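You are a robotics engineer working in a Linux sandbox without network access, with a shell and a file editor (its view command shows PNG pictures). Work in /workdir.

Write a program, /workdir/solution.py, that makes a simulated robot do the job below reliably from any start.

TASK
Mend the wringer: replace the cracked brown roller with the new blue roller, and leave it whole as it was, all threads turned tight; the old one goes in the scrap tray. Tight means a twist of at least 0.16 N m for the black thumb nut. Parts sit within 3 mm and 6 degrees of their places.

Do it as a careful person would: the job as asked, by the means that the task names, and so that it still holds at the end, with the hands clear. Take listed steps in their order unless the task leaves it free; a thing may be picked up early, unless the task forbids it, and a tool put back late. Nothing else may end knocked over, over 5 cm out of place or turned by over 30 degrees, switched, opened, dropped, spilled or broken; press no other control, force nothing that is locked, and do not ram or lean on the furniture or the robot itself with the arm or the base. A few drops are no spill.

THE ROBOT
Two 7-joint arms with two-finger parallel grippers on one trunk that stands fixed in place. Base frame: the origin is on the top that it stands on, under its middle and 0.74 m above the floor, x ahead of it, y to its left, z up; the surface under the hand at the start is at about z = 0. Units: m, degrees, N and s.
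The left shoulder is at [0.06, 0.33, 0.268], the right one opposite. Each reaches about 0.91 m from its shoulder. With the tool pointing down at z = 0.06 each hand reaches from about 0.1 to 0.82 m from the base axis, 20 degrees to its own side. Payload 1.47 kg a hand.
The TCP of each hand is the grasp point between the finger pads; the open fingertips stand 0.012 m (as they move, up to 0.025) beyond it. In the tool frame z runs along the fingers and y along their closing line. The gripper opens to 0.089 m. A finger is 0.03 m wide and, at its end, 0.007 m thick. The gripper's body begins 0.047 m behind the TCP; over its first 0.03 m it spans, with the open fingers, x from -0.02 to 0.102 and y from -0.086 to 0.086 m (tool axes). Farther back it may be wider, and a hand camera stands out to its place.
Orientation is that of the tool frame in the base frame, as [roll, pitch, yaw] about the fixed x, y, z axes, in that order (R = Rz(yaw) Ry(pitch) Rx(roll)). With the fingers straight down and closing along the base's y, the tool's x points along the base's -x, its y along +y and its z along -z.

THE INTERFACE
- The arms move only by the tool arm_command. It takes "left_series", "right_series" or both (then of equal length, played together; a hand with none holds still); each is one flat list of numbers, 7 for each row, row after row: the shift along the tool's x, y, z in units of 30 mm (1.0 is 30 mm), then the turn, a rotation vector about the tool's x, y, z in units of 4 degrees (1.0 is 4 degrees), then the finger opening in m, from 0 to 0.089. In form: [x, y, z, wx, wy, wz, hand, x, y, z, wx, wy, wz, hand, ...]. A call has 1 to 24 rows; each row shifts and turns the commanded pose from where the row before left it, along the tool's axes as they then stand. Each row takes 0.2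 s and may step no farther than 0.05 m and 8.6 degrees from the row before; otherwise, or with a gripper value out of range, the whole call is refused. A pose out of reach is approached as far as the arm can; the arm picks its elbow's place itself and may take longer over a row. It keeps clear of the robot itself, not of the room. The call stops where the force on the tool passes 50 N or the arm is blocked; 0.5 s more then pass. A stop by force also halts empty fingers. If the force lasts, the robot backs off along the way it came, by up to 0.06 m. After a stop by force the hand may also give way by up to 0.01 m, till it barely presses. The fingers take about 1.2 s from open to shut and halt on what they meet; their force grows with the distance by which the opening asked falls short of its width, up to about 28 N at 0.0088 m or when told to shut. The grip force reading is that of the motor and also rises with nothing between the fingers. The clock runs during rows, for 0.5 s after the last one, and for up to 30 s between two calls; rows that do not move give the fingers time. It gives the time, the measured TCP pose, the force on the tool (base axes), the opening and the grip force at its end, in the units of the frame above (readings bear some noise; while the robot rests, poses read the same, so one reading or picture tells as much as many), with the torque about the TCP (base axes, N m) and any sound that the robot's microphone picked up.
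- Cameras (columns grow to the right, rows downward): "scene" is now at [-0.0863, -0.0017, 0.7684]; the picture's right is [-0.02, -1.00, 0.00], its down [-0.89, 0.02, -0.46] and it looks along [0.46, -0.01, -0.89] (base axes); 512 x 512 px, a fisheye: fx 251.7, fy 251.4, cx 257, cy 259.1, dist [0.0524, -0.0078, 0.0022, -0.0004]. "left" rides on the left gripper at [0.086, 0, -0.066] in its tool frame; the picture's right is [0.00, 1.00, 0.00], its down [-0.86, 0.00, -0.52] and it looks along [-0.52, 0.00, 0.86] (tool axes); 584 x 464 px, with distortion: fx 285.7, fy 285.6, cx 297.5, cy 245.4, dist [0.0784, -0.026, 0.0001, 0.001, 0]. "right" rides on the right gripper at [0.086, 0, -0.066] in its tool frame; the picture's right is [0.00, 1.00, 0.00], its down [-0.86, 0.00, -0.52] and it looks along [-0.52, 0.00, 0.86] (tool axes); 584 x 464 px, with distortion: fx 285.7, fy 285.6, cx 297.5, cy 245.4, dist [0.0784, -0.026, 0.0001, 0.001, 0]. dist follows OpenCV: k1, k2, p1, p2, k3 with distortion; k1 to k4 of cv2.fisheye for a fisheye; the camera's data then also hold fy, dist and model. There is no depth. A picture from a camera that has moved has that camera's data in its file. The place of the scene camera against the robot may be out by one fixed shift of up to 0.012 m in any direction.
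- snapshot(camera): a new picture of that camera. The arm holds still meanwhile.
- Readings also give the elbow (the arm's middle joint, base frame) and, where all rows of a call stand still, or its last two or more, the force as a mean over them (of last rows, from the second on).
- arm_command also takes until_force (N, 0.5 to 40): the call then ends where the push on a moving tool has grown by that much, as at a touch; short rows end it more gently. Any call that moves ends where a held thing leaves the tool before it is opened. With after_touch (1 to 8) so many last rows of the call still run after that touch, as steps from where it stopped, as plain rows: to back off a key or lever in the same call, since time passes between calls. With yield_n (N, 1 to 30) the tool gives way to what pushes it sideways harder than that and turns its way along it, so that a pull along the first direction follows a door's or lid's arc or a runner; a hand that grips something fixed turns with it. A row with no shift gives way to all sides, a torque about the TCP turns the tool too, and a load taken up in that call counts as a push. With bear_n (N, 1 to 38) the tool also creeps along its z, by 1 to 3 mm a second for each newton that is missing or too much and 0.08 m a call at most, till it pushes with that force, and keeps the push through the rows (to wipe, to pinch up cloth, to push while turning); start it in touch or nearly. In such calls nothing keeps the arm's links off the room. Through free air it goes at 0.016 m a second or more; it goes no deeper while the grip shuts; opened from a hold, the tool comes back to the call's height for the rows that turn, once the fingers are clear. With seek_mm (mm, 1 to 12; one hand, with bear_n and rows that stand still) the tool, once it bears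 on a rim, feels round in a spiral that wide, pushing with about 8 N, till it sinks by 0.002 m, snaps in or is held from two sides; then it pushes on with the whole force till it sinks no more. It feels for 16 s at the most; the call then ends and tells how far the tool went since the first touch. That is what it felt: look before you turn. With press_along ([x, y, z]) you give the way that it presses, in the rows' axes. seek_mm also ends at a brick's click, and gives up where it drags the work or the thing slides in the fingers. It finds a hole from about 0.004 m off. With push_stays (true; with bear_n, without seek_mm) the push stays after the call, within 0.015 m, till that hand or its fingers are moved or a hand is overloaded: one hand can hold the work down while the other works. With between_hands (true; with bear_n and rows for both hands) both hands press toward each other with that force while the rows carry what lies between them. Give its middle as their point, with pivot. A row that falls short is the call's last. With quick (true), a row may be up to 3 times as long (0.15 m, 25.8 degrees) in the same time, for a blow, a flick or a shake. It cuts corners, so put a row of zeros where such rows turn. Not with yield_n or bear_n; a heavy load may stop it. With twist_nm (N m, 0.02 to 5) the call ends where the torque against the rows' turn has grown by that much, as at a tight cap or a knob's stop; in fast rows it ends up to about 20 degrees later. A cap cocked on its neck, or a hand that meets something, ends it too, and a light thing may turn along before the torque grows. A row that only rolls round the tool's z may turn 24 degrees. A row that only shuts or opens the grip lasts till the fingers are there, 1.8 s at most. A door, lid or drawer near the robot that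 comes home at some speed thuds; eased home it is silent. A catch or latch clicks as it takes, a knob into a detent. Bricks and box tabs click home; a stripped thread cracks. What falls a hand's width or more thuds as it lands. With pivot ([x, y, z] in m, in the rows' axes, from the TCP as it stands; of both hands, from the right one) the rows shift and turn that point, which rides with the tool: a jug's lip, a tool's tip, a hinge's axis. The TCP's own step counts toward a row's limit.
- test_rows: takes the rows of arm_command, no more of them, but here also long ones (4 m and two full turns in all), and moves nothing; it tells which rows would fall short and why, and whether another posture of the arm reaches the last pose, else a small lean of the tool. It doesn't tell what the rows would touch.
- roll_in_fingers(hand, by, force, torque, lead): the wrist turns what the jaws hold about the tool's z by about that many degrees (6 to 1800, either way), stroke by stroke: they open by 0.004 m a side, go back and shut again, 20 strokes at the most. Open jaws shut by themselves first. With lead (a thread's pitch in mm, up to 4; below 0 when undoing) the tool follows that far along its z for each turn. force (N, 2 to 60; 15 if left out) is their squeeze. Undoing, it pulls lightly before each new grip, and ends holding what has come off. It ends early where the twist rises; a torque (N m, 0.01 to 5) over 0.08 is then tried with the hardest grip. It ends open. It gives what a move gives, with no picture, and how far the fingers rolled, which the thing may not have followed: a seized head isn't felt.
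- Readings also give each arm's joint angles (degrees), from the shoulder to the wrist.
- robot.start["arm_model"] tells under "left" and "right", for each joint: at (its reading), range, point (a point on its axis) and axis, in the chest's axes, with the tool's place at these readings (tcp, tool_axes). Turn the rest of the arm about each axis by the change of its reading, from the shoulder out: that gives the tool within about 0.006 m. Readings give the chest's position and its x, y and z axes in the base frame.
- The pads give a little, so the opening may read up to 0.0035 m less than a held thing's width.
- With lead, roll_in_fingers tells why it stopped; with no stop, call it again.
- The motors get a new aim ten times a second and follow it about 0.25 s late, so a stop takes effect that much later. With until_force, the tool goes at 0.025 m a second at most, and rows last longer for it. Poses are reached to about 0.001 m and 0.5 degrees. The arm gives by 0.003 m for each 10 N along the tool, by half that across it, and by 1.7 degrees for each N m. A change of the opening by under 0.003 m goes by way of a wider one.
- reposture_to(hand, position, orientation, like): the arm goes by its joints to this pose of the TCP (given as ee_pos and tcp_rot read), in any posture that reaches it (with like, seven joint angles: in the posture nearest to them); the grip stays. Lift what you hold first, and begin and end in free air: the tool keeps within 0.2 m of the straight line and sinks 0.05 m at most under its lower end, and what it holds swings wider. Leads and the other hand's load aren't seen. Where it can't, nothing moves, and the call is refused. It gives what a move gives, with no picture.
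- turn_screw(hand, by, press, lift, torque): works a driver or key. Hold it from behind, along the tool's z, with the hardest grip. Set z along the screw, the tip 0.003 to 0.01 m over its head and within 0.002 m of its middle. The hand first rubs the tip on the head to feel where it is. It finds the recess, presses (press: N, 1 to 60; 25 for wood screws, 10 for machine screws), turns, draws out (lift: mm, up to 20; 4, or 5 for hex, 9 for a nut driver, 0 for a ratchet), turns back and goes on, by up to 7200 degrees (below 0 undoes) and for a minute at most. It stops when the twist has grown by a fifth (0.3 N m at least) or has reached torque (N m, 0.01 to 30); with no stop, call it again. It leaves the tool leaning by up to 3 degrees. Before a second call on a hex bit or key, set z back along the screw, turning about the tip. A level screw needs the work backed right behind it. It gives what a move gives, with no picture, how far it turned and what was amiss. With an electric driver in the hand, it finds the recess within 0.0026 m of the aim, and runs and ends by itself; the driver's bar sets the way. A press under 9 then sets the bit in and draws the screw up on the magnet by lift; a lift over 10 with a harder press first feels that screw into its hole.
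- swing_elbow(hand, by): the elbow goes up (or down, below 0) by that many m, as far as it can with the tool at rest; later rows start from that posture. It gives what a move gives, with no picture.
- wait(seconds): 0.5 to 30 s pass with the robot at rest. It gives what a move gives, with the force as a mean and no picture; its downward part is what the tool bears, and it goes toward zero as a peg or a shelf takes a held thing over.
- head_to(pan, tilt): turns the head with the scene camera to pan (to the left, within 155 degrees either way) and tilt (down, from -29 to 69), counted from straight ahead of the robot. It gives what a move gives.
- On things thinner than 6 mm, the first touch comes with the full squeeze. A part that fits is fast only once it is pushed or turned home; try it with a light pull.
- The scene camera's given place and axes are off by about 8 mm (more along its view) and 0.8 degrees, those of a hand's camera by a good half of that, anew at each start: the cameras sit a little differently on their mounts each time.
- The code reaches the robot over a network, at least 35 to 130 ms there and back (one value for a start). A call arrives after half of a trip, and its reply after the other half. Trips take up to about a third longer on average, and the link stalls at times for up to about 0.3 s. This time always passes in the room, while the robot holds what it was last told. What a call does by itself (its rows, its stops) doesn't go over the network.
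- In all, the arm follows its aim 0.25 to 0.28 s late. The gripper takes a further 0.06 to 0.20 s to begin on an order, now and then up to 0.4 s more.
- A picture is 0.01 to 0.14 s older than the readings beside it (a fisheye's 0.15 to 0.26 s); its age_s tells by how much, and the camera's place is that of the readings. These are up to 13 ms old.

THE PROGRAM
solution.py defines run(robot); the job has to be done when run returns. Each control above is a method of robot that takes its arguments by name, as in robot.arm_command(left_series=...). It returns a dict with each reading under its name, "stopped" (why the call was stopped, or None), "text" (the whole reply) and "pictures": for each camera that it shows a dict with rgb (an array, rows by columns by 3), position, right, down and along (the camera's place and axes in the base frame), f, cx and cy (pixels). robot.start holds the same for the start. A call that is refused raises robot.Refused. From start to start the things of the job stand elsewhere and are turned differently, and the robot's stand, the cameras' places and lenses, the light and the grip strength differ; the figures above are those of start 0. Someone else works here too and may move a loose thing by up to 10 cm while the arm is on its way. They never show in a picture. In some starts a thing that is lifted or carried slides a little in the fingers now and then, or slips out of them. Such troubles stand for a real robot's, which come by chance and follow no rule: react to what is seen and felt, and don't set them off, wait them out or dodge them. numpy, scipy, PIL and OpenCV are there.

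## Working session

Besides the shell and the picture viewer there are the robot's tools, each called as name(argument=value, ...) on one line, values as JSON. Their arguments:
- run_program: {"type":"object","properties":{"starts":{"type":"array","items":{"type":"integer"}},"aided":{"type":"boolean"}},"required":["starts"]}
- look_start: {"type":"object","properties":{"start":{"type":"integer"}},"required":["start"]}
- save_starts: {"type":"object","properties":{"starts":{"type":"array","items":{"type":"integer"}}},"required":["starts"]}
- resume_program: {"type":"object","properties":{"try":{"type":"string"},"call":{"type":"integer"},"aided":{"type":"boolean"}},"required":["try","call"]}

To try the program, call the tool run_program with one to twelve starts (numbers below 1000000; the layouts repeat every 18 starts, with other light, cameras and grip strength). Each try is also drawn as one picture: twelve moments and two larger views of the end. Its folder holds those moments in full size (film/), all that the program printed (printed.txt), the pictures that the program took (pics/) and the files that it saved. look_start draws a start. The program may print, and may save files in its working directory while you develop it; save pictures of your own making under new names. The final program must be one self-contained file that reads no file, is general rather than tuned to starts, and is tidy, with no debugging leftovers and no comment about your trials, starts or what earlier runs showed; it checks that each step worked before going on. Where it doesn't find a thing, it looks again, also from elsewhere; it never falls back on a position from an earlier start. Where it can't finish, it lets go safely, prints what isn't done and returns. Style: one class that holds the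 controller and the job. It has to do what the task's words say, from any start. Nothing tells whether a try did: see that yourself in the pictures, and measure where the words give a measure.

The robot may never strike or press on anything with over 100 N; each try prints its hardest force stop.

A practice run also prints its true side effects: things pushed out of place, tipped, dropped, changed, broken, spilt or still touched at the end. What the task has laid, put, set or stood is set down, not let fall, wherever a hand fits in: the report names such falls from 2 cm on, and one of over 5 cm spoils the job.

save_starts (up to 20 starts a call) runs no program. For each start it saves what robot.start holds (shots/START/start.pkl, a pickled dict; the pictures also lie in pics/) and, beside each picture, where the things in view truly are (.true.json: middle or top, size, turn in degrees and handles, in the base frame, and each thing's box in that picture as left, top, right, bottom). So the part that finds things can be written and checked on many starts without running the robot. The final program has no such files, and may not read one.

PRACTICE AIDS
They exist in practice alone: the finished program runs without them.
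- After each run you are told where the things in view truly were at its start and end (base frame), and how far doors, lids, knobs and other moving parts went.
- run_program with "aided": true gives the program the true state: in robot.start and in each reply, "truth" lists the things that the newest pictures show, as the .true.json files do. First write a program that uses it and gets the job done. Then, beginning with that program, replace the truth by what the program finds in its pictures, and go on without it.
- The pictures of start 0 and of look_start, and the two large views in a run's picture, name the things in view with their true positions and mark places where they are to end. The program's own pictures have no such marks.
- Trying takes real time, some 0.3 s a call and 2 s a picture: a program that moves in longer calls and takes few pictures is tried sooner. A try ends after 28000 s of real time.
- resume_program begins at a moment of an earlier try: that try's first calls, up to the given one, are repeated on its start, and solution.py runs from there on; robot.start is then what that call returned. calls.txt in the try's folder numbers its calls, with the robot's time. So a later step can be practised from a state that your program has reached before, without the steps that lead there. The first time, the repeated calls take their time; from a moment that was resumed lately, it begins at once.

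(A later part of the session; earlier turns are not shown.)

```bash
cd /workdir && sed -n '551,604p' runs/012_start19/log.txt | cut -c1-235; grep -h blocked runs/012_start19/log.txt runs/012_start105/log.txt | cut -c1-240; cat dev/snaps.py | head -40
```

```text
 761.0 l travel<close_in<attempt [0.3947, 0.0625, 0.1031] [-179.8, -20.1, -151.0] F [-0.7, -0.3, -0.6] T [0.01, -0.02, -0.02] w 0.0358 0.0 [19, 10, 12, 127, 19, 55, -132]  
 763.8 l travel<close_in<attempt [0.3625, 0.0919, 0.0892] [-179.7, -32.0, -179.5] F [-0.5, 0.1, -0.3] T [0.01, 0.0, -0.02] w 0.0358 0.0 [19, 17, 10, 120, 14, 72, -157]  
  snap 45 left look<close_in<attempt<transfer
  true [('bearing', [0.35, 0.09, 0.021], -90.0, 0), (' spring', [0.35, 0.09, 0.043], -90.0, 0)]
# confirm far bearing ([350.1, 91.1, 0.0], -86.8) 0.97 0.6 2.9
 764.7 l settle<close_in<attempt [0.3611, 0.0895, 0.088] [-179.7, -31.9, -180.0] F [0.4, -0.2, 0.0] T [0.01, 0.0, -0.01] w 0.0358 0.1 [20, 18, 11, 120, 13, 71, -157]  
 765.5 l settle<close_in<attempt [0.3611, 0.0909, 0.0893] [-179.7, -31.9, -179.5] F [-0.3, -0.4, 0.4] T [-0.02, 0.01, 0.04] w 0.0358 0.1 [20, 17, 11, 120, 14, 71, -157]  
 768.2 l close_in<attempt<transfer [0.3604, 0.0906, 0.0338] [179.7, -32.1, -179.7] F [0.0, 0.2, -0.2] T [0.03, 0.0, 0.0] w 0.0358 0.0 [20, 24, 11, 121, 12, 64, -157]  
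 769.0 l settle<close_in<attempt [0.3621, 0.0906, 0.0345] [179.7, -32.0, -179.7] F [0.9, 0.1, 0.0] T [-0.01, 0.01, 0.0] w 0.0358 0.0 [20, 24, 11, 121, 12, 64, -157]  
 769.8 l settle<close_in<attempt [0.3612, 0.0907, 0.0333] [179.7, -32.0, -179.7] F [-0.6, -0.4, 1.1] T [0.04, -0.02, -0.01] w 0.0358 0.1 [20, 24, 11, 121, 12, 64, -157]  
 771.1 l grip<squeeze<close_in [0.3612, 0.0907, 0.0333] [179.7, -32.0, -179.7] F [-0.5, 0.4, 0.6] T [-0.01, 0.01, 0.01] w 0.024 27.2 [20, 24, 11, 121, 12, 64, -157]  
 776.6 l carry<deliver<attempt [0.2046, 0.2154, 0.17] [179.7, -32.0, -179.7] F [0.2, 1.0, -1.9] T [-0.01, -0.03, 0.01] w 0.024 8.3 [15, -28, 8, 153, 14, 86, -164]  
 777.4 l settle<fit_in<deliver [0.206, 0.2152, 0.1693] [179.7, -32.5, -179.8] F [-3.2, 0.2, 1.7] T [-0.04, 0.16, -0.03] w 0.024 27.5 [15, -28, 7, 153, 14, 86, -164]  
 778.5 l fit_in<deliver<attempt [0.2067, 0.2156, 0.1684] [179.8, -32.4, -179.8] F [0.0, 0.2, -1.2] T [-0.01, 0.03, -0.02] w 0.024 27.7 [15, -27, 7, 153, 14, 86, -164] ft hand): the force on the tool changed by as much 
 779.4 l fit_in<deliver<attempt [0.2068, 0.2156, 0.1682] [179.8, -32.3, -179.8] F [-1.0, -0.2, -0.8] T [0.02, -0.02, -0.01] w 0.024 27.7 [15, -27, 7, 153, 14, 85, -164] ft hand): the force on the tool changed by as much 
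 780.5 l fit_in<deliver<attempt [0.2079, 0.2156, 0.1668] [179.8, -32.3, -179.8] F [0.5, -0.1, -1.3] T [-0.03, -0.06, 0.0] w 0.024 27.5 [15, -27, 7, 153, 14, 85, -164] ft hand): the force on the tool changed by as much 
# fit in far bearing [0. 0.] 3 25.5 [1.5 0. ]
 781.5 l fit_in<deliver<attempt [0.208, 0.2155, 0.1656] [179.8, -32.3, -179.7] F [0.8, -0.1, -0.3] T [-0.01, -0.03, 0.01] w 0.024 28.0 [15, -27, 7, 153, 14, 85, -164] ft hand): the force on the tool changed by as much 
# fit in far bearing [0. 0.] 8 24.3 [ 1.6 -0.1]
 782.3 l settle<fit_in<deliver [0.2084, 0.2157, 0.1696] [-179.9, -32.2, 179.8] F [0.3, -4.0, -2.5] T [-0.13, -0.02, 0.06] w 0.024 28.0 [15, -27, 7, 152, 14, 86, -165]  
 783.0 l settle<fit_in<deliver [0.208, 0.2155, 0.17] [179.9, -31.9, -179.9] F [0.7, -2.5, -1.4] T [-0.17, -0.09, 0.08] w 0.024 27.9 [15, -28, 7, 153, 14, 86, -164]  
 783.8 l settle<fit_in<deliver [0.2075, 0.2156, 0.1694] [179.9, -32.0, -179.9] F [1.2, -3.3, 0.0] T [-0.12, -0.04, 0.08] w 0.024 28.0 [15, -28, 7, 153, 14, 85, -164]  
 784.5 l fit_in<deliver<attempt [0.2071, 0.2154, 0.166] [179.7, -32.1, -179.9] F [-0.2, 0.5, 1.0] T [0.01, 0.03, -0.01] w 0.024 28.3 [15, -27, 7, 153, 14, 85, -164]  
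 785.6 l fit_in<deliver<attempt [0.2075, 0.2155, 0.1659] [179.7, -32.0, -179.9] F [1.5, -1.2, 0.7] T [0.04, -0.06, 0.01] w 0.024 28.1 [15, -27, 7, 153, 14, 85, -164] ft hand): the force on the tool changed by as much 
 786.5 l fit_in<deliver<attempt [0.2074, 0.2155, 0.1657] [179.7, -32.1, -179.8] F [-0.1, -0.8, 0.6] T [-0.01, 0.0, 0.04] w 0.024 27.5 [15, -27, 7, 153, 14, 85, -164] ft hand): the force on the tool changed by as much 
# fit in far bearing [0.0012 0.    ] 3 24.4 [-0.2 -0.1]
 787.7 l fit_in<deliver<attempt [0.2077, 0.2155, 0.1649] [179.7, -32.1, -179.9] F [-0.5, -0.6, -0.7] T [0.0, -0.05, 0.02] w 0.024 27.9 [16, -27, 7, 153, 14, 85, -164] ft hand): the force on the tool changed by as much 
# fit in far bearing [0.0012 0.    ] 8 23.6 [ 0.1 -0.1]
 788.5 l settle<fit_in<deliver [0.2046, 0.2159, 0.1691] [-179.9, -32.0, -179.9] F [0.8, -4.5, -2.4] T [-0.11, -0.06, 0.07] w 0.024 27.8 [16, -28, 7, 153, 14, 86, -164]  
 789.3 l fit_in<deliver<attempt [0.2052, 0.2157, 0.1671] [-179.9, -32.2, -179.9] F [-0.7, -4.5, -0.3] T [-0.17, 0.03, 0.08] w 0.024 28.2 [16, -28, 7, 153, 14, 85, -164]  
 790.2 l fit_in<deliver<attempt [0.2047, 0.2155, 0.1665] [179.7, -32.1, -179.9] F [0.2, 0.0, -0.7] T [-0.03, -0.04, 0.03] w 0.024 27.7 [16, -28, 7, 153, 14, 85, -164] ft hand): the force on the tool changed by as much 
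 791.2 l fit_in<deliver<attempt [0.2052, 0.2156, 0.1664] [179.8, -32.1, -179.9] F [0.6, 0.2, -0.7] T [-0.05, -0.02, 0.03] w 0.024 27.8 [16, -28, 7, 153, 14, 85, -164] ft hand): the force on the tool changed by as much 
# fit in far bearing [-0.0012  0.    ] 3 25.1 [0. 0.]
 792.4 l fit_in<deliver<attempt [0.208, 0.2151, 0.1674] [179.7, -31.8, -179.9] F [1.3, -2.5, 1.3] T [0.15, 0.04, -0.06] w 0.0102 0.5 [16, -27, 7, 153, 14, 85, -164] ft hand): the force on the tool changed by as much 
# fit in far bearing [-0.0012  0.    ] 8 26.1 [ 2.8 -0.5]
# DROPPED far bearing ([208.0, 215.1, 167.4], -179.9)
 793.8 l grip<dropped<lay_aside [0.2055, 0.2163, 0.1653] [179.6, -32.1, -179.9] F [-0.1, -0.5, -0.6] T [0.02, -0.04, -0.03] w 0.0349 0.2 [16, -28, 7, 153, 14, 85, -164]  
 794.7 l dropped<lay_aside<deliver [0.2055, 0.2175, 0.2211] [179.7, -31.9, -179.9] F [0.1, 0.2, -0.1] T [0.03, -0.01, 0.02] w 0.0349 0.0 [16, -32, 5, 147, 13, 95, -162]  
 797.2 l travel<hover<overlook [0.2119, 0.1994, 0.2416] [179.8, 0.0, -160.3] F [0.3, 0.4, 0.7] T [0.02, 0.01, -0.03] w 0.0887 0.0 [14, -63, 18, 157, 16, 85, -139]  
  snap 46 left look<overlook<round_about<dropped
  true [('bearing', [0.185, 0.218, 0.139], -82.0, 62), (' spring', [0.165, 0.218, 0.149], -69.0, 66)]
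 798.5 l relocate<travel<hover [0.2096, 0.1994, 0.3632] [-180.0, 0.0, -160.3] F [-0.6, 1.0, -0.2] T [0.0, 0.02, -0.01] w 0.0887 0.1 [11, -57, 14, 135, 12, 101, -139]  
 804.2 l swing<relocate<travel [0.2127, 0.2003, 0.3598] [179.9, -0.1, 79.9] F [-0.6, 0.2, -0.5] T [0.0, -0.02, -0.02] w 0.0887 0.1 [36, -54, 2, 136, 2, 98, 118]  
 805.4 l relocate<travel<hover [0.2134, 0.2033, 0.2351] [-179.7, 0.1, 79.3] F [0.0, 1.0, 0.0] T [-0.02, 0.05, 0.0] w 0.0887 0.1 [37, -60, 2, 159, 2, 81, 117]  
  snap 47 left look<overlook<round_about<dropped
  true [('bearing', [0.185, 0.218, 0.139], -82.0, 62), (' spring', [0.165, 0.218, 0.149], -69.0, 66)]
 810.3 l travel<hover<overlook [0.265, 0.1529, 0.1875] [-179.8, -0.1, -40.4] F [0.8, -0.3, -0.3] T [-0.02, -0.02, -0.02] w 0.0887 0.0 [69, -43, -26, 157, -20, 65, 18]  
  snap 48 left look<overlook<round_about<dropped
  true [('umb nut', [0.329, 0.171, 0.009], 61.0, 0), ('bearing', [0.185, 0.218, 0.139], -82.0, 62)]
# confirm far bearing ([197.5, 213.6, 108.0], -81.2) 0.2 3.3 8.8
 811.9 l relocate<travel<hover [0.2646, 0.1552, 0.3586] [-179.8, -0.2, -40.4] F [-0.1, 0.2, 0.8] T [-0.01, 0.01, 0.02] w 0.0887 0.0 [72, -44, -19, 130, -14, 93, 17]  
 813.3 l swing<relocate<travel [0.2664, 0.1563, 0.3598] [-180.0, 0.2, -40.1] F [0.7, 0.1, 0.1] T [-0.02, 0.01, -0.02] w 0.0887 0.0 [40, -40, 0, 129, 0, 91, 0]  
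 814.5 l relocate<travel<hover [0.268, 0.157, 0.2532] [-180.0, 0.1, -40.0] F [-0.8, -0.2, -0.3] T [-0.01, 0.01, -0.01] w 0.0887 0.0 [39, -42, 0, 148, 0, 74, 0]  
  snap 49 left look<overlook<dropped<lay_aside
  93.8 l circle<measure_wringer<mend [0.2138, 0.4724, 0.2474] [-174.9, -14.4, 143.5] F [-0.3, -0.1, -0.1] T [0.02, -0.01, 0.0] w 0.0886 0.2 [-114, -89, 46, 147, 36, 107, 50] eft hand): the arm was blocked (upper arm on somet 
 217.4 l roll_to<unscrew<mend [0.1957, 0.4705, 0.2155] [-179.8, -0.2, -166.0] F [0.8, 0.9, -0.2] T [0.0, 0.04, 0.0] w 0.0297 27.9 [-119, -93, 41, 157, 44, 110, 90] eft hand): the arm was blocked (upper arm on somet 
  93.9 l circle<measure_wringer<mend [0.2097, 0.4722, 0.2464] [-174.9, -16.7, 151.5] F [0.4, -0.6, 0.0] T [0.03, 0.03, 0.02] w 0.0887 0.1 [-115, -89, 48, 146, 35, 107, 58] eft hand): the arm was blocked (upper arm on somet 
import pickle, cv2, numpy as np, glob, sys
def load(d):
    out=[]
    with open(d+'/snaps.pkl','rb') as f:
        while True:
            try: s=pickle.load(f)
            except EOFError: break
            s['pic']['rgb']=cv2.imdecode(s['pic'].pop('png'),1); out.append(s)
    return out
def sheet(ims,cols,sc,out='/tmp/m.png'):
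    ims=[cv2.resize(i,None,fx=sc,fy=sc,interpolation=cv2.INTER_AREA if sc<1 else cv2.INTER_CUBIC) for i in ims]
    h=max(i.shape[0] for i in ims); w=max(i.shape[1] for i in ims)
    W=np.zeros((h*((len(ims)+cols-1)//cols),w*cols,3),np.uint8)
    for k,i in enumerate(ims): W[k//cols*h:k//cols*h+i.shape[0],k%cols*w:k%cols*w+i.shape[1]]=i if i.ndim==3 else i[...,None]
    cv2.imwrite(out,W[:,:,::-1])
if __name__=='__main__':
    S=load(sys.argv[1]); idx=[int(a) for a in sys.argv[4:]] or range(1,len(S)+1)
    ims=[]
    for i in idx:
        im=S[i-1]['pic']['rgb'].copy(); cv2.putText(im,'%d %s'%(i,'<'.join(S[i-1]['who'][1:3])),(5,22),0,0.7,(255,0,0),2); ims.append(im)
    sheet(ims,int(sys.argv[2]),float(sys.argv[3]))
```

```bash
cd /workdir && wc -l dev/p*.py && cat dev/p1.py dev/p1b.py
```

```text
   98 dev/p1.py
  217 dev/p1b.py
  155 dev/p2.py
  163 dev/p3.py
  253 dev/p4.py
  487 dev/p5.py
 1373 total
"""Replaces the cracked roller of a table wringer with the new one."""
import functools
import itertools
import operator
from types import SimpleNamespace

import cv2
import numpy as np
from scipy.ndimage import maximum_filter1d
from scipy.spatial.transform import Rotation

HANDS = ('left', 'right')
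OPEN = 0.089
inv, first = np.linalg.inv, operator.itemgetter(0)


def shift(x=0.0, y=0.0, z=0.0):
    pose = np.eye(4)
    pose[:3, 3] = x, y, z
    return pose


def spin(vector):
    pose = np.eye(4)
    pose[:3, :3] = cv2.Rodrigues(np.asarray(vector, float))[0]
    return pose


def turn(axis, degrees):
    return spin(np.radians(degrees) * np.eye(3)['xyz'.index(axis)])


def turn_vector(pose):
    return Rotation.from_matrix(pose[:3, :3]).as_rotvec()


def placed(pose, points):
    return np.asarray(points, float) @ pose[:3, :3].T + pose[:3, 3]


def at_height(pose, z):
    return shift(z=z - pose[2, 3]) @ pose


def gap(a, b):
    """Distance (m) and angle (degrees) between two poses."""
    return np.linalg.norm(a[:3, 3] - b[:3, 3]), np.degrees(np.linalg.norm(turn_vector(inv(a) @ b)))


def bearing_of(vector):
    return np.degrees(np.arctan2(vector[1], vector[0]))


def wrap(degrees):
    return (degrees + 180) % 360 - 180


def downward(heading=0.0, lean=0.0, roll=0.0):
    """Tool pointing down, its camera toward `heading`; `lean` tips the fingers that way."""
    return turn('z', heading) @ turn('x', 180 + roll) @ turn('y', lean)


def box(xs, ys, zs):
    return np.array(list(itertools.product(xs, ys, zs)), float)


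def cylinder(radius, ends, axis='z', sides=32):
    angles = np.arange(sides) * 2 * np.pi / sides
    points = np.array([[radius * np.cos(a), radius * np.sin(a), e] for e in ends for a in angles])
    return np.roll(points, 1, axis=1) if axis == 'x' else points


def lattice(solids, spacing=0.014):
    """Points that fill the solids' bounding boxes."""
    return np.concatenate([
        box(*(np.linspace(low, high, int((high - low) / spacing) + 2) for low, high in zip(s.min(0), s.max(0))))
        for s in solids])


def tip_reach(opening):
    """How far the fingertips stand beyond the TCP."""
    return np.sqrt(0.055 ** 2 - (opening / 2 - 0.009) ** 2) - 0.0299


def finger_solids(opening):
    tip, inner = tip_reach(opening), opening / 2
    sections = [(0.015, 0.008, tip - 0.02, tip), (0.016, 0.017, tip - 0.044, tip - 0.02),
                (0.02, 0.04, -0.06, tip - 0.044)]
    return [box((-half, half), (side * inner, side * (inner + thick)), (back, front))
            for side in (1, -1) for half, thick, back, front in sections]


@functools.lru_cache
def gripper_points(opening):
    body = [box((-0.04, 0.04), (-0.075, 0.075), (-0.09, -0.047)), box((-0.05, 0.05), (-0.052, 0.052), (-0.3, -0.09)),
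            box((0.03, 0.104), (-0.024, 0.024), (-0.1, -0.045))]
    return np.concatenate([lattice(finger_solids(opening), 0.008), lattice(body, 0.02)])


# Sizes of the parts (m). A thing's frame stands under its middle, x along the wringer's axis.
ROD_SPAN, CHEEK_SPAN = 0.15, 0.105
PITCH, THREAD, NUT_GRIP = 0.00125, 0.009, 0.028
RUBBER = np.concatenate([cylinder(0.02, (-0.072, 0.072), 'x'), cylinder(0.018, (-0.074, 0.074), 'x')]) + [0, 0, 0.02]
RODS = [cylinder(0.004, (0.0, 0.2015)) + [x, 0, 0] for x in (-ROD_SPAN, ROD_SPAN)]
CHEEKS = [box((x - 0.007, x + 0.007), (-half, half), (0.0, top))
          for x in (-CHEEK_SPAN, CHEEK_SPAN) for half, top in ((0.042, 0.09), (0.024, 0.128))]
BASE = [box((-0.168, 0.168), (-0.05, 0.05), (0.0, 0.01)), box((-0.1, 0.1), (-0.02, 0.02), (0.0, 0.08)),
        box((0.07, 0.1), (-0.05, 0.05), (0.0, 0.08))]
CRANK = [box((0.115, 0.165), (-0.05, 0.05), (0.0, 0.085)), box((0.165, 0.24), (-0.05, 0.05), (0.0, 0.14))]
BLOCK = [*(box((0.008 * side, 0.0117 * side), (-0.0115, 0.0115), (0.004, 0.028)) for side in (1, -1)),
         box((-0.008, 0.008), (-0.007, 0.007), (0.0, 0.028)), cylinder(0.004, (0.028, 0.0415), sides=12)]
TRAY = [box((-0.14, 0.14), (-0.055, 0.055), (0.0, 0.004)),
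        *(box((-0.14, 0.14), (0.053 * side, 0.055 * side), (0.0, 0.03)) for side in (1, -1)),
        *(box((0.138 * side, 0.14 * side), (-0.055, 0.055), (0.0, 0.03)) for side in (1, -1))]
SPRING = cylinder(0.009, (0.0, 0.03), sides=24)
SPRING_SEAT = shift(z=0.028)

# Where the parts sit in the wringer, whose x points to the crank, and how far above that they enter it.
SEATS = {'near nut': shift(-ROD_SPAN, 0, 0.1865), 'far nut': shift(ROD_SPAN, 0, 0.1865), 'bar': shift(z=0.166),
         'near spring': shift(-CHEEK_SPAN, 0, 0.136), 'far spring': shift(CHEEK_SPAN, 0, 0.136),
         'near bearing': shift(-CHEEK_SPAN, 0, 0.108), 'far bearing': shift(CHEEK_SPAN, 0, 0.108),
         'old roller': shift(z=0.082), 'new roller': shift(z=0.082)}
ENTRY = {'nut': 0.006, 'bar': 0.0355, 'spring': 0.014, 'bearing': 0.019, 'roller': 0.034}
# Offsets along and across the fingers at which a part is tried where it catches.
SEARCH = 0.001 * np.array([(0, 0), (1.2, 0), (-1.2, 0), (0, 0.9), (0, -0.9), (2.4, 0), (-2.4, 0),
                           (1.2, 0.9), (-1.2, -0.9), (1.2, -0.9), (-1.2, 0.9), (3.6, 0), (-3.6, 0)])

MAP_CORNER, MAP_CELL, MAP_SHAPE = np.array([-0.35, -0.95]), 0.005, (400, 260)
TABLE_MIDDLE = np.array([0.2, 0.0])
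LOW, HOVER = 0.025, 0.055
STROKE, TWIST = 300.0, 0.25
TURN_LEANS = (-15.0, 60.0)


def patch(length, width, z, x=0.0):
    return box((x - length / 2, x + length / 2), (-width / 2, width / 2), (z,))


def model(solids, pattern, colour=None, mix=None, **details):
    """What the program knows about a kind of thing in one way of resting.

    solids: its convex pieces; pattern: (colour, flat region, weight) as seen from above; mix: the blend of
    redness, blueness and brightness in which its outline stands out; outlined and hiding: the pieces that make
    this outline and those that may cover it; period: the turn after which it looks the same (0 if round).
    For gripping: the height z and width of the grip, the opening beforehand, how far the fingertips may reach
    beyond the grip and that lie off the middle, and the hand's headings, leans and rolls."""
    usual = dict(outlined=solids, hiding=[], period=180, offsets=(0,), headings=(0, 180), leans=(0,), rolls=(0,),
                 turns_to=None, loose=False)
    return SimpleNamespace(solids=solids, pattern=pattern, colour=colour, mix=mix, **{**usual, **details})


def toppled(kind, z, turning, **details):
    """The model of a small part that rests another way up, with its grip at height z."""
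    upright = vars(MODELS[kind])
    rest = shift(z=z) @ turning @ shift(z=-upright['z'])
    moved = {key: [placed(rest, solid) for solid in upright[key]] for key in ('solids', 'outlined', 'hiding')}
    return SimpleNamespace(**{**upright, **moved, 'z': z, 'rest': rest, 'period': 360, 'turns_to': kind, **details})


def loosely(part):
    """The model of a small part that is just to be fetched out of a corner, however it comes to lie in the fingers."""
    grips = dict(opening=0.052, headings=range(0, 360, 15), leans=(0, -25), depths=(part.z - 0.0075, part.z - 0.012))
    return SimpleNamespace(**{**vars(part), **grips, 'turns_to': None, 'loose': True})


def spot(colour, size, z, weight):
    return [(colour, patch(size, size, z), weight), (colour, patch(0.065, 0.065, z), -weight)]


ROLLER = dict(solids=[RUBBER, cylinder(0.009, (-0.118, 0.118), 'x') + [0, 0, 0.02]], outlined=[RUBBER], z=0.02,
              width=0.04, opening=0.056, depths=(0.017, 0.008, 0.003), offsets=(0, 0.015, -0.015, 0.03, -0.03),
              leans=(0, 15, 30), rolls=(0, 8, -8, 16, -16, 26, -26))
ROUND = dict(period=0, headings=range(0, 360, 15))
MODELS = {
    'wringer': model([*BASE, *CHEEKS, *RODS, *CRANK],
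                     [('wood', patch(0.25, 0.024, 0.186), 0.3), ('green', patch(0.32, 0.09, 0.01), 0.3),
                      ('dark', patch(0.02, 0.02, 0.2, ROD_SPAN), 0.2), ('dark', patch(0.02, 0.02, 0.2, -ROD_SPAN), 0.2)]),
    'tray': model(TRAY, [('grey', patch(0.27, 0.1, 0.015), 2.2), ('grey', patch(0.33, 0.16, 0.015), -2.2)],
                  'grey', (0, 2, -0.5), outlined=[np.concatenate(TRAY)]),
    'new roller': model(pattern=[('blue', patch(0.15, 0.04, 0.02), 1.0)], colour='blue', mix=(-1, 1, 0), **ROLLER),
    'old roller': model(pattern=[('wood', patch(0.15, 0.04, 0.02), 1.6), ('wood', patch(0.21, 0.075, 0.02), -1.6)],
                        colour='wood', mix=(2, -1, 0), **ROLLER),
    'bar': model([box((-0.168, 0.168), (-0.017, 0.017), (0.0, 0.02))],
                 [('wood', patch(0.336, 0.034, 0.015), 1.7), ('wood', patch(0.36, 0.08, 0.015), -1.7)], 'wood', (3, -1, 0.6),
                 z=0.01, width=0.034, opening=0.052, depths=(0.0078, 0.004, 0.0), offsets=(0, 0.025, -0.025), leans=(0, 15, 30)),
    'nut': model([cylinder(0.0152, (0.006, 0.017)), cylinder(0.0095, (0.0, 0.006))], spot('dark', 0.024, 0.012, 1.3),
                 'dark', (0, 2, -0.5), z=0.0115, width=0.0304, opening=0.046, depths=(0.0093,), **ROUND),
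    'bearing': model([*BLOCK, placed(SPRING_SEAT, SPRING)],
                     spot('brass', 0.026, 0.016, 1.6) + spot('metal', 0.026, 0.016, 0.6), 'metal', (1, -1.5, 0),
                     outlined=BLOCK, hiding=[placed(SPRING_SEAT, SPRING)],
                     z=0.015, width=0.024, opening=0.036, depths=(0.003,), headings=(90, -90), leans=(32,)),
    'spring': model([SPRING], spot('grey', 0.018, 0.012, 1.6), 'grey', (0, 3.5, -0.3),
                    outlined=[cylinder(0.008, (0.001, 0.029), sides=24)], z=0.015, width=0.018, opening=0.034, depths=(0.003,), **ROUND),
}
MODELS['lying nut'] = toppled('nut', 0.0152, turn('y', 90))
MODELS['upturned nut'] = toppled('nut', 0.0055, turn('y', 180), turns_to='lying nut', period=0)
MODELS['lying bearing'] = toppled('bearing', 0.012, turn('y', 90))
MODELS['edgewise bearing'] = toppled('bearing', 0.012, turn('y', 90) @ turn('z', 90))
MODELS['lying spring'] = toppled('spring', 0.009, turn('y', 90), period=180)


def kind_of(name):
    return name.split()[-1]


def is_small(name):
    return kind_of(name) in ('nut', 'bearing', 'spring')


def in_wringer(pose):
    return pose[2, 3] > 0.06


def as_held(part, grasp):
    """Tool poses in a part's frame, as (cost, pose), for setting it down with the present grasp."""
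    return [(0.0, turn('z', yaw) @ inv(grasp)) for yaw in range(0, 360, 360 if part.period else 30)]


def effort(path):
    """Cost of carrying a part along a way: short and low is best."""
    places = np.array(path)[:, :3, 3]
    return 10 * np.linalg.norm(np.diff(places, axis=0), axis=1) @ (places[1:, 2] + places[:-1, 2]) + 12 * places[:, 2].max()


def holds(part):
    """Ways to hold a part, each as two lists of (cost, tool pose in its frame): for taking it and for setting
    it down. A round part may be set down turned about its axis, and a toppled one is turned up on the way."""
    def tools(cost, z, headings, lean, rolls, offset, inward):
        back = shift(inward[0], 0, inward[1] - tip_reach(part.width))
        return [(cost + abs(roll) / 60, turn('z', heading) @ shift(offset, 0, z) @ downward(0, lean, roll) @ back)
                for heading in headings for roll in rolls]

    if part.turns_to:
        leans, heights = np.radians(TURN_LEANS), np.array([part.z, MODELS[part.turns_to].z])
        inward = np.linalg.solve(np.transpose([-np.sin(leans), np.cos(leans)]), heights - 0.0025 - 0.015 * abs(np.sin(leans)))
        headings = range(0, 360, part.period or 15), range(0, 360, 30)
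        return [[tools(0, z, heading, lean, (0,), 0, inward) for z, heading, lean in zip(heights, headings, TURN_LEANS)]]
    ways = []
    for lean, depth, offset in itertools.product(part.leans, part.depths, part.offsets):
        cost = abs(lean - part.leans[0]) / 60 + (part.depths[0] - depth) / 0.016 + (offset / 0.025) ** 2
        poses = tools(cost, part.z, part.headings, lean, part.rolls, offset, (0, depth))
        ways += [(poses, poses)] if len(poses) > 2 else [([pose], [pose]) for pose in poses]
    return ways


def tones(rgb):
    """Redness, blueness and brightness of each pixel against the table top's."""
    logs = np.log(cv2.GaussianBlur(rgb.astype(np.float32), (0, 0), 0.9) + 10)
    image = np.dstack([logs[..., 0] - logs[..., 1], logs[..., 2] - logs[..., 1], logs[..., 1]])
    pixels, table = image[::3, ::3].reshape(-1, 3), np.array([0.06, -0.24, 5.1], np.float32)
    for reach in (0.09, 0.06, 0.04):
        near = (np.abs(pixels[:, :2] - table[:2]) < [reach, 1.5 * reach]).all(1) & (pixels[:, 2] > 4.5)
        if near.mean() > 0.03:
            table = np.median(pixels[near], axis=0)
    return image - table


def closed(mask):
    return cv2.morphologyEx(np.uint8(mask), cv2.MORPH_CLOSE, np.ones((5, 5), np.uint8)) > 0


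def colour_mask(image, colour):
    red, blue, light = image[..., 0], image[..., 1], image[..., 2]
    redder, bluer = red + 0.13 * light, blue - 0.2 * light
    neutral = (bluer > 0.08) & (blue > 0.02) & (blue < 0.33) & (red > -0.18) & (red < 0.08)
    brass = (red - blue > 0.4) & (blue < -0.15)
    return {
        'table': lambda: (np.abs(redder) < 0.04) & (np.abs(bluer) < 0.06) & (light > -1.0),
        'wood': lambda: (redder > 0.06) & (bluer < -0.02) & (light > -1.0),
        'brass': lambda: brass,
        'steel': lambda: closed(neutral),
        'metal': lambda: closed(brass | neutral),
        'green': lambda: (red < -0.2) & (blue < 0.2),
        'blue': lambda: (red < -0.25) & (blue > 0.33),
        'grey': lambda: neutral,
        'dark': lambda: neutral & (light < -0.35),
        'white': lambda: neutral & (light > -0.35),
    }[colour]()


def project(view, camera, points):
    """Pixels of points as `camera` sees them; NaN outside the lens's field."""
    x, y, z = np.moveaxis(placed(inv(camera), points), -1, 0)
    k, radius = view['dist'], np.hypot(x, y) + 1e-12
    off_axis = np.arctan2(radius, z)
    if view['model'] == 'fisheye':
        scale = off_axis * np.polyval([*k[3::-1], 1], off_axis ** 2) / radius
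        u, v = x * scale, y * scale
    else:
        x, y = (np.tan(np.minimum(off_axis, 1.0)) * value / radius for value in (x, y))
        square = x * x + y * y
        scale = np.polyval([k[4], k[1], k[0], 1], square)
        u = x * scale + 2 * k[2] * x * y + k[3] * (square + 2 * x * x)
        v = y * scale + 2 * k[3] * x * y + k[2] * (square + 2 * y * y)
    pixels = np.stack([view['cx'] + view['f'] * u, view['cy'] + view['fy'] * v], -1)
    return np.where((off_axis < 1.1)[..., None], pixels, np.nan)


def look_up(image, pixels):
    """Image values at an array (rows x columns x 2) of pixels; 0 outside."""
    pixels = np.nan_to_num(pixels, nan=-9.0).astype(np.float32)
    return cv2.remap(image.astype(np.float32), pixels, None, cv2.INTER_LINEAR)


def fill_hull(image, points, value):
    points = points[np.isfinite(points[:, 0])]
    if len(points) > 2:
        cv2.fillConvexPoly(image, cv2.convexHull(np.round(points * 16).astype(np.int32)), float(value), shift=4)
    return image


def grid(origin, cell, shape, z):
    """Points of a level grid whose columns run along x and rows along y."""
    rows, columns = np.indices(shape)
    return np.dstack([origin[0] + cell * columns, origin[1] + cell * rows, np.full(shape, z)])
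```

```bash
cd /workdir && cat dev/p2.py dev/p3.py
```

```text
class WringerRepair:
    def __init__(self, robot):
        self.robot = robot
        self.state = robot.start
        self.opening = dict.fromkeys(HANDS, OPEN)
        self.mount = {camera: np.eye(4) for camera in HANDS + ('scene',)}
        self.calibrated = set()
        self.arms = {hand: self.read_arm(hand) for hand in HANDS}
        self.hands = HANDS
        self.ground = np.full(MAP_SHAPE, LOW, np.float32)
        self.poses = {}
        self.models = {}
        self.seated = set()
        self.misses = []
        self.held = None

    def part(self, name):
        """The model of a thing as it rests now."""
        return self.models.get(name) or MODELS.get(name) or MODELS[kind_of(name)]

    # ---- kinematics

    def read_arm(self, hand):
        model, chest = self.robot.start['arm_model'][hand], self.robot.start['chest position']
        axes = np.array(model['axis']) / np.linalg.norm(model['axis'], axis=1)[:, None]
        tool = shift(*np.add(model['tcp'], chest))
        tool[:3, :3] = Rotation.from_matrix(np.transpose(model['tool_axes'])).as_matrix()
        return dict(axes=axes, points=np.add(model['point'], chest), at=np.array(model['at']),
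                    range=np.array(model['range']), tool=tool, sense=np.sign(axes[0, 2]))

    def forward(self, hand, joints):
        arm, frame, points, axes = self.arms[hand], np.eye(4), [], []
        for axis, point, angle in zip(arm['axes'], arm['points'], np.radians(joints - arm['at'])):
            points.append(placed(frame, point))
            axes.append(frame[:3, :3] @ axis)
            joint = spin(axis * angle)
            joint[:3, 3] = point - joint[:3, :3] @ point
            frame = frame @ joint
        return frame @ arm['tool'], np.array(points), np.array(axes)

    def solve(self, hand, pose):
        """Joint angles of the elbow-up posture for a tool pose, or None."""
        arm, wrist = self.arms[hand], pose[:3, 3] - 0.25 * pose[:3, 2]
        if np.linalg.norm(wrist - arm['points'][1]) > 0.74:
            return None
        azimuth = self.azimuth(hand, wrist)
        roll = wrap(azimuth - bearing_of(pose[:3, 1]) - 90)
        joints = np.array([arm['sense'] * azimuth, -10, 0, 120, 0, 70, arm['sense'] * roll])
        lowest, highest = (arm['range'] + [3, -3]).T
        for step in range(30):
            tool, points, axes = self.forward(hand, joints)
            error = np.r_[pose[:3, 3] - tool[:3, 3], 0.3 * turn_vector(pose @ inv(tool))]
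            if np.linalg.norm(error) < 3e-4:
                return joints
            jacobian = np.vstack([np.cross(axes, tool[:3, 3] - points).T, 0.3 * axes.T])
            if step < 15:
                jacobian[:, 2] = 0
            else:
                jacobian[:, (joints <= lowest) | (joints >= highest)] = 0
            change = jacobian.T @ np.linalg.solve(jacobian @ jacobian.T + 1e-4 * np.eye(6), error)
            joints = joints + np.degrees(change) * min(1, 0.4 / np.abs(change).max())
            joints[6] = wrap(joints[6])
            joints = np.clip(joints, lowest, highest)
        return None

    def shoulder(self, hand):
        return self.arms[hand]['points'][0, :2]

    def azimuth(self, hand, point):
        return bearing_of(point[:2] - self.shoulder(hand))

    def heading(self, hand, pose):
        """Where the hand's camera points, counted from the arm's azimuth."""
        return wrap(bearing_of(pose[:3, 1]) + 90 - self.azimuth(hand, pose[:3, 3]))

    def around_shoulder(self, hand, azimuth, radius, z, lean):
        return shift(*self.shoulder(hand), z) @ turn('z', azimuth) @ shift(radius) @ downward(0, lean)

    def lookout(self, hand, outward=40, radius=0.28):
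        """A high pose, at an azimuth counted from straight ahead toward the hand's own side."""
        return self.around_shoulder(hand, outward * np.sign(self.shoulder(hand)[1]), radius, 0.42, 20)

    # ---- motion

    def tool(self, hand):
        pose = shift(*self.state[hand + '_ee_pos'])
        pose[:3, :3] = Rotation.from_euler('xyz', self.state[hand + '_tcp_rot'], degrees=True).as_matrix()
        return pose

    def width(self, hand):
        return self.state[hand + '_grip_width']

    def joints(self, hand):
        return np.array(self.state[hand + '_joint angles'])

    def rows(self, hand, poses, step, angle):
        rows, start = [], self.tool(hand)
        for pose in poses:
            distance, degrees = gap(start, pose)
            count = max(1, int(np.ceil(max(distance / step, degrees / angle))))
            change = inv(start) @ pose
            rotation = turn_vector(change) / count
            for i in range(count):
                along = placed(spin(-rotation * i), change[:3, 3] / count)
                rows.append([*along / 0.03, *np.degrees(rotation) / 4, self.opening[hand]])
            start = pose
        return rows

    def send(self, hand, rows, **options):
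        """Plays rows; returns why they were stopped, or None."""
        for i in range(0, len(rows), 24):
            series = {hand + '_series': np.ravel(rows[i:i + 24]).tolist()}
            self.state = self.robot.arm_command(**series, **options)
            if self.state['stopped']:
                return self.state['stopped']
        return None

    def move(self, hand, *poses, step=0.03, angle=7.0, **options):
        return self.send(hand, self.rows(hand, poses, step, angle), **options)

    def steadied(self, hand, pose):
        """The pose with the hand's present tilt where that is near enough, as small tilts jog the arm."""
        here = self.tool(hand)
        change = turn_vector(inv(here) @ pose)
        if np.degrees(np.linalg.norm(change[:2])) < 0.7:
            change[:2] = 0
        return shift(*(pose - here)[:3, 3]) @ here @ spin(change)

    def settle(self, hand, pose, tolerance=0.0006):
        for _ in range(4):
            aim = self.steadied(hand, pose)
            distance, degrees = gap(self.tool(hand), aim)
            if distance < tolerance and degrees < 0.3:
                break
            self.move(hand, aim)
        return gap(self.tool(hand), pose)[0] < 0.003

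    def grip(self, hand, opening):
        self.opening[hand] = opening
        self.send(hand, [[0, 0, 0, 0, 0, 0, opening]])

    def swing(self, hand, pose):
        """Takes an empty hand to a high pose by its joints, in the elbow-up posture."""
        joints = self.solve(hand, pose)
        if joints is None:
            return False
        angles = Rotation.from_matrix(pose[:3, :3]).as_euler('xyz', degrees=True)
        try:
            self.state = self.robot.reposture_to(hand=hand, position=pose[:3, 3].tolist(),
                                                 orientation=angles.tolist(), like=joints.tolist())
        except self.robot.Refused:
            return False
        return gap(self.tool(hand), pose)[0] < 0.01

    # ---- vision

    def look(self, camera):
        picture = self.robot.snapshot(camera=camera)['pictures'][camera]
        view = dict(picture, camera=camera, stated=np.eye(4), fingers=[])
        view['stated'][:3] = np.transpose([view['right'], view['down'], view['along'], view['position']])
        view['tones'] = tones(view['rgb'])
        if camera in HANDS:
            view['fingers'] = [placed(self.tool(camera), solid) for solid in finger_solids(self.width(camera))]
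        return view

    def eye(self, view):
        return view['stated'] @ self.mount[view['camera']]

    def unhidden(self, view, solids=()):
        """Mask of the pixels that neither the fingers nor the given solids cover."""
        covered = np.zeros(view['rgb'].shape[:2], np.uint8)
        for solid in [*view['fingers'], *solids]:
            between = np.concatenate([solid, (solid[:, None] + solid[::3]).reshape(-1, 3) / 2])
            fill_hull(covered, project(view, self.eye(view), between), 1)
        margin = 3 if view['camera'] in self.calibrated else 16
        return cv2.dilate(covered, np.ones((2 * margin + 1,) * 2, np.uint8)) == 0

    def votes(self, views, colour, points, hiding=()):
        """For a grid of points: how many views show the colour there, and how many show the place."""
        shown, seen = 0.0, 0.0
        for view in views:
            pixels, clear = project(view, self.eye(view), points), self.unhidden(view, hiding)
            shown = shown + look_up(colour_mask(view['tones'], colour) & clear, pixels)
            seen = seen + look_up(clear, pixels)
        return shown, seen

    def match(self, views, name, centre, reach, cell=0.004, avoid=()):
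        """The best level placement of a thing's pattern within `reach` of `centre`, and its score."""
        def share(colour, z):
            shown, seen = self.votes(views, colour, places + [0, 0, z], others)
            return np.minimum(shown / np.maximum(0.7 * seen, 1.0), 1.0).astype(np.float32)

        pattern = self.part(name).pattern
        others = [placed(pose, solid) for other, pose in self.poses.items() for solid in self.part(other).solids
                  if other not in (name, 'wringer', 'tray')]
        half = int(max(np.linalg.norm(region[:, :2], axis=1).max() for _, region, _ in pattern) / cell) + 1
        size = 2 * (int(reach / cell) + half) + 1
        places = grid(np.subtract(centre[:2], cell * (size // 2)), cell, (size, size), 0.0)
        layers = [share(colour, region[0, 2]) for colour, region, _ in pattern]
        in_the_open = 0.3 + cv2.blur(share('table', 0.0), (2 * half + 1,) * 2) if is_small(name) else 1.0
        allowed = np.linalg.norm(places[..., :2] - centre[:2], axis=2) <= reach
        for point in avoid:
            allowed &= np.linalg.norm(places[..., :2] - point[:2], axis=2) > 0.025
        best, best_score = None, -np.inf
        for yaw in (0,) if is_small(name) else range(0, 180, 3):
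            score = np.where(allowed, 0.0, -9.0)
            for layer, (_, region, weight) in zip(layers, pattern):
                kernel = np.zeros((2 * half + 1,) * 2, np.float32)
                fill_hull(kernel, placed(turn('z', yaw), region)[:, :2] / cell + half, 1)
                score += in_the_open * cv2.filter2D(layer, -1, kernel * (weight / kernel.sum()))
            if score.max() > best_score:
                best_score = score.max()
                best = shift(*places.reshape(-1, 3)[score.argmax()]) @ turn('z', yaw)
        return best, best_score

    def outline(self, view, solids, pose):
        """Points on the solids' silhouette (in their own frame) with its outward normals in the picture."""
        eye, points, normals, hulls = self.eye(view), [], [], []
        flats = []
        for solid in solids:
            seen = placed(inv(eye) @ pose, solid)
            flats.append((seen[:, :2] / np.maximum(seen[:, 2:], 0.004)).astype(np.float32))
            hulls.append(cv2.convexHull(flats[-1], returnPoints=False)[:, 0])
        for index, (solid, hull) in enumerate(zip(solids, hulls)):
            others = [flats[j][hulls[j]] for j in range(len(solids)) if j != index]
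            for a, b in zip(solid[hull], solid[np.roll(hull, -1)]):
                count = int(np.clip(np.linalg.norm(b - a) / 0.002, 1, 30))
                for point in a + np.outer((np.arange(count) + 0.5) / count, b - a):
                    seen = placed(inv(eye) @ pose, point)
                    flat = tuple(seen[:2] / max(seen[2], 0.004))
                    if all(cv2.pointPolygonTest(other, flat, False) < 0 for other in others):
                        points.append(point)
                        normals.append(point + 0.01 * (b - a))
        points, ahead = np.array(points), np.array(normals)
        along = project(view, eye, placed(pose, ahead)) - project(view, eye, placed(pose, points))
        return points, along[:, ::-1] * [1, -1] / np.linalg.norm(along, axis=1)[:, None]

    def edges(self, view, part, pose, reach):
        """Outline points, their normals, the pixels of the edges found across them, and weights."""
        points, normals = self.outline(view, part.outlined, pose)
        pixels = project(view, self.eye(view), placed(pose, points))
        steps = np.arange(-reach - 2.0, reach + 2.1, 0.5)
        lines = pixels[:, None] + steps[:, None] * normals[:, None]
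        profile = look_up(view['tones'] @ np.float32(part.mix), lines)
        clear = look_up(self.unhidden(view, [placed(pose, solid) for solid in part.hiding]), lines) > 0.99
        fall = (profile[:, :-8] + profile[:, 2:-6] - profile[:, 6:-2] - profile[:, 8:]) / 2
        fall = np.where(clear[:, :-8] & clear[:, 8:], np.maximum(fall, 0), 0)
        steps = steps[4:-4]
        peak = np.argmax(fall * (1 - 0.4 * np.abs(steps) / reach), axis=1)
        near = fall ** 4 * (np.abs(steps - steps[peak, None]) <= 2) + 1e-12
        found = pixels + normals * ((near @ steps) / near.sum(1))[:, None]
        weights = np.clip(fall.max(1) / 0.3, 0, 1) ** 2
        usable = clear[:, len(clear[0]) // 2 - 4] & clear[:, len(clear[0]) // 2 + 4]
        return points[usable], normals[usable], found[usable], weights[usable]

    def fit(self, views, part, pose, slack=None, reaches=(12, 8, 5, 3, 3), mount_slack=None):
        """Fits a thing's outline to the edges in the views.

        `slack` tells how far the pose may shift (m) and turn (degrees) about its own axes, by default
        on its level; with `mount_slack` the camera's mount is fitted along. Returns the pose and the
        share of the outline that lies on an edge."""
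        def changed(frame, change):
            return frame @ shift(*change[:3]) @ spin(np.radians(change[3:6]))

        camera, slack = views[0]['camera'], slack or (0.01, 0.01, 0, 0, 0, 8 * bool(part.period))
        scales = np.r_[slack, np.zeros(6) if mount_slack is None else mount_slack, 1.0]
        free, state = np.flatnonzero(scales), np.zeros(13)
        start, mount, support = pose, self.mount[camera], 0.0
        for reach in reaches:
            found = [self.edges(view, part, pose, reach) for view in views]
            weights = np.concatenate([edges[3] for edges in found])
            if len(weights) < 8:
                return pose, 0.0

            def misfit(values):
                change = values * scales
                thing, fixing = changed(start, change[:6]), changed(mount, change[6:12])
                return np.nan_to_num(np.concatenate([
                    np.sum((project(view, view['stated'] @ fixing, placed(thing, points)) - pixels) * normals, 1)
                    for view, (points, normals, pixels, _) in zip(views, found)]) + change[12])

            residuals = misfit(state)
            slopes = np.transpose([(misfit(state + 0.01 * np.eye(13)[i]) - residuals) / 0.01 for i in free])
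            step = np.zeros(len(free))
            for spread in np.geomspace(reach, 0.25 * reach, 6):
                trust = 0.3 * weights / (1 + ((residuals + slopes @ step) / spread) ** 2) ** 2
                step = -np.linalg.solve(slopes.T @ (trust[:, None] * slopes) + np.eye(len(free)),
                                        slopes.T @ (trust * residuals) + state[free])
            state[free] += step
            pose = changed(start, (state * scales)[:6])
            self.mount[camera] = changed(mount, (state * scales)[6:12])
            support = np.mean(weights * (np.abs(misfit(state) - state[12] / 2) < 1.5))
        return pose, support

    def silhouette(self, view, solids, pose):
        image = np.zeros(view['rgb'].shape[:2], np.uint8)
        for solid in solids:
            fill_hull(image, project(view, self.eye(view), placed(pose, solid)), 1)
        return image

    def agreement(self, views, solids, colour, pose):
        """How well the solids' silhouette and a colour cover each other in the views, from 0 to 1."""
        both, either = 0, 1
        for view in views:
            drawn = self.silhouette(view, solids, pose)
            blobs = cv2.connectedComponents(np.uint8(colour_mask(view['tones'], colour)))[1]
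            shown = np.isin(blobs, blobs[drawn > 0]) & (blobs > 0)
            counted = cv2.dilate(drawn, np.ones((41, 41), np.uint8)) & self.unhidden(view)
            both, either = both + np.sum(drawn & shown & counted), either + np.sum((drawn | shown) & counted)
        return both / either

    def steel_share(self, views, part, pose):
        """How much of the place of a bearing's spring shows steel."""
        places = [self.silhouette(view, part.hiding, pose) & self.unhidden(view) for view in views]
        steel = sum(np.sum(place & colour_mask(view['tones'], 'steel')) for place, view in zip(places, views))
        return steel / (np.sum(places) + 1)
```

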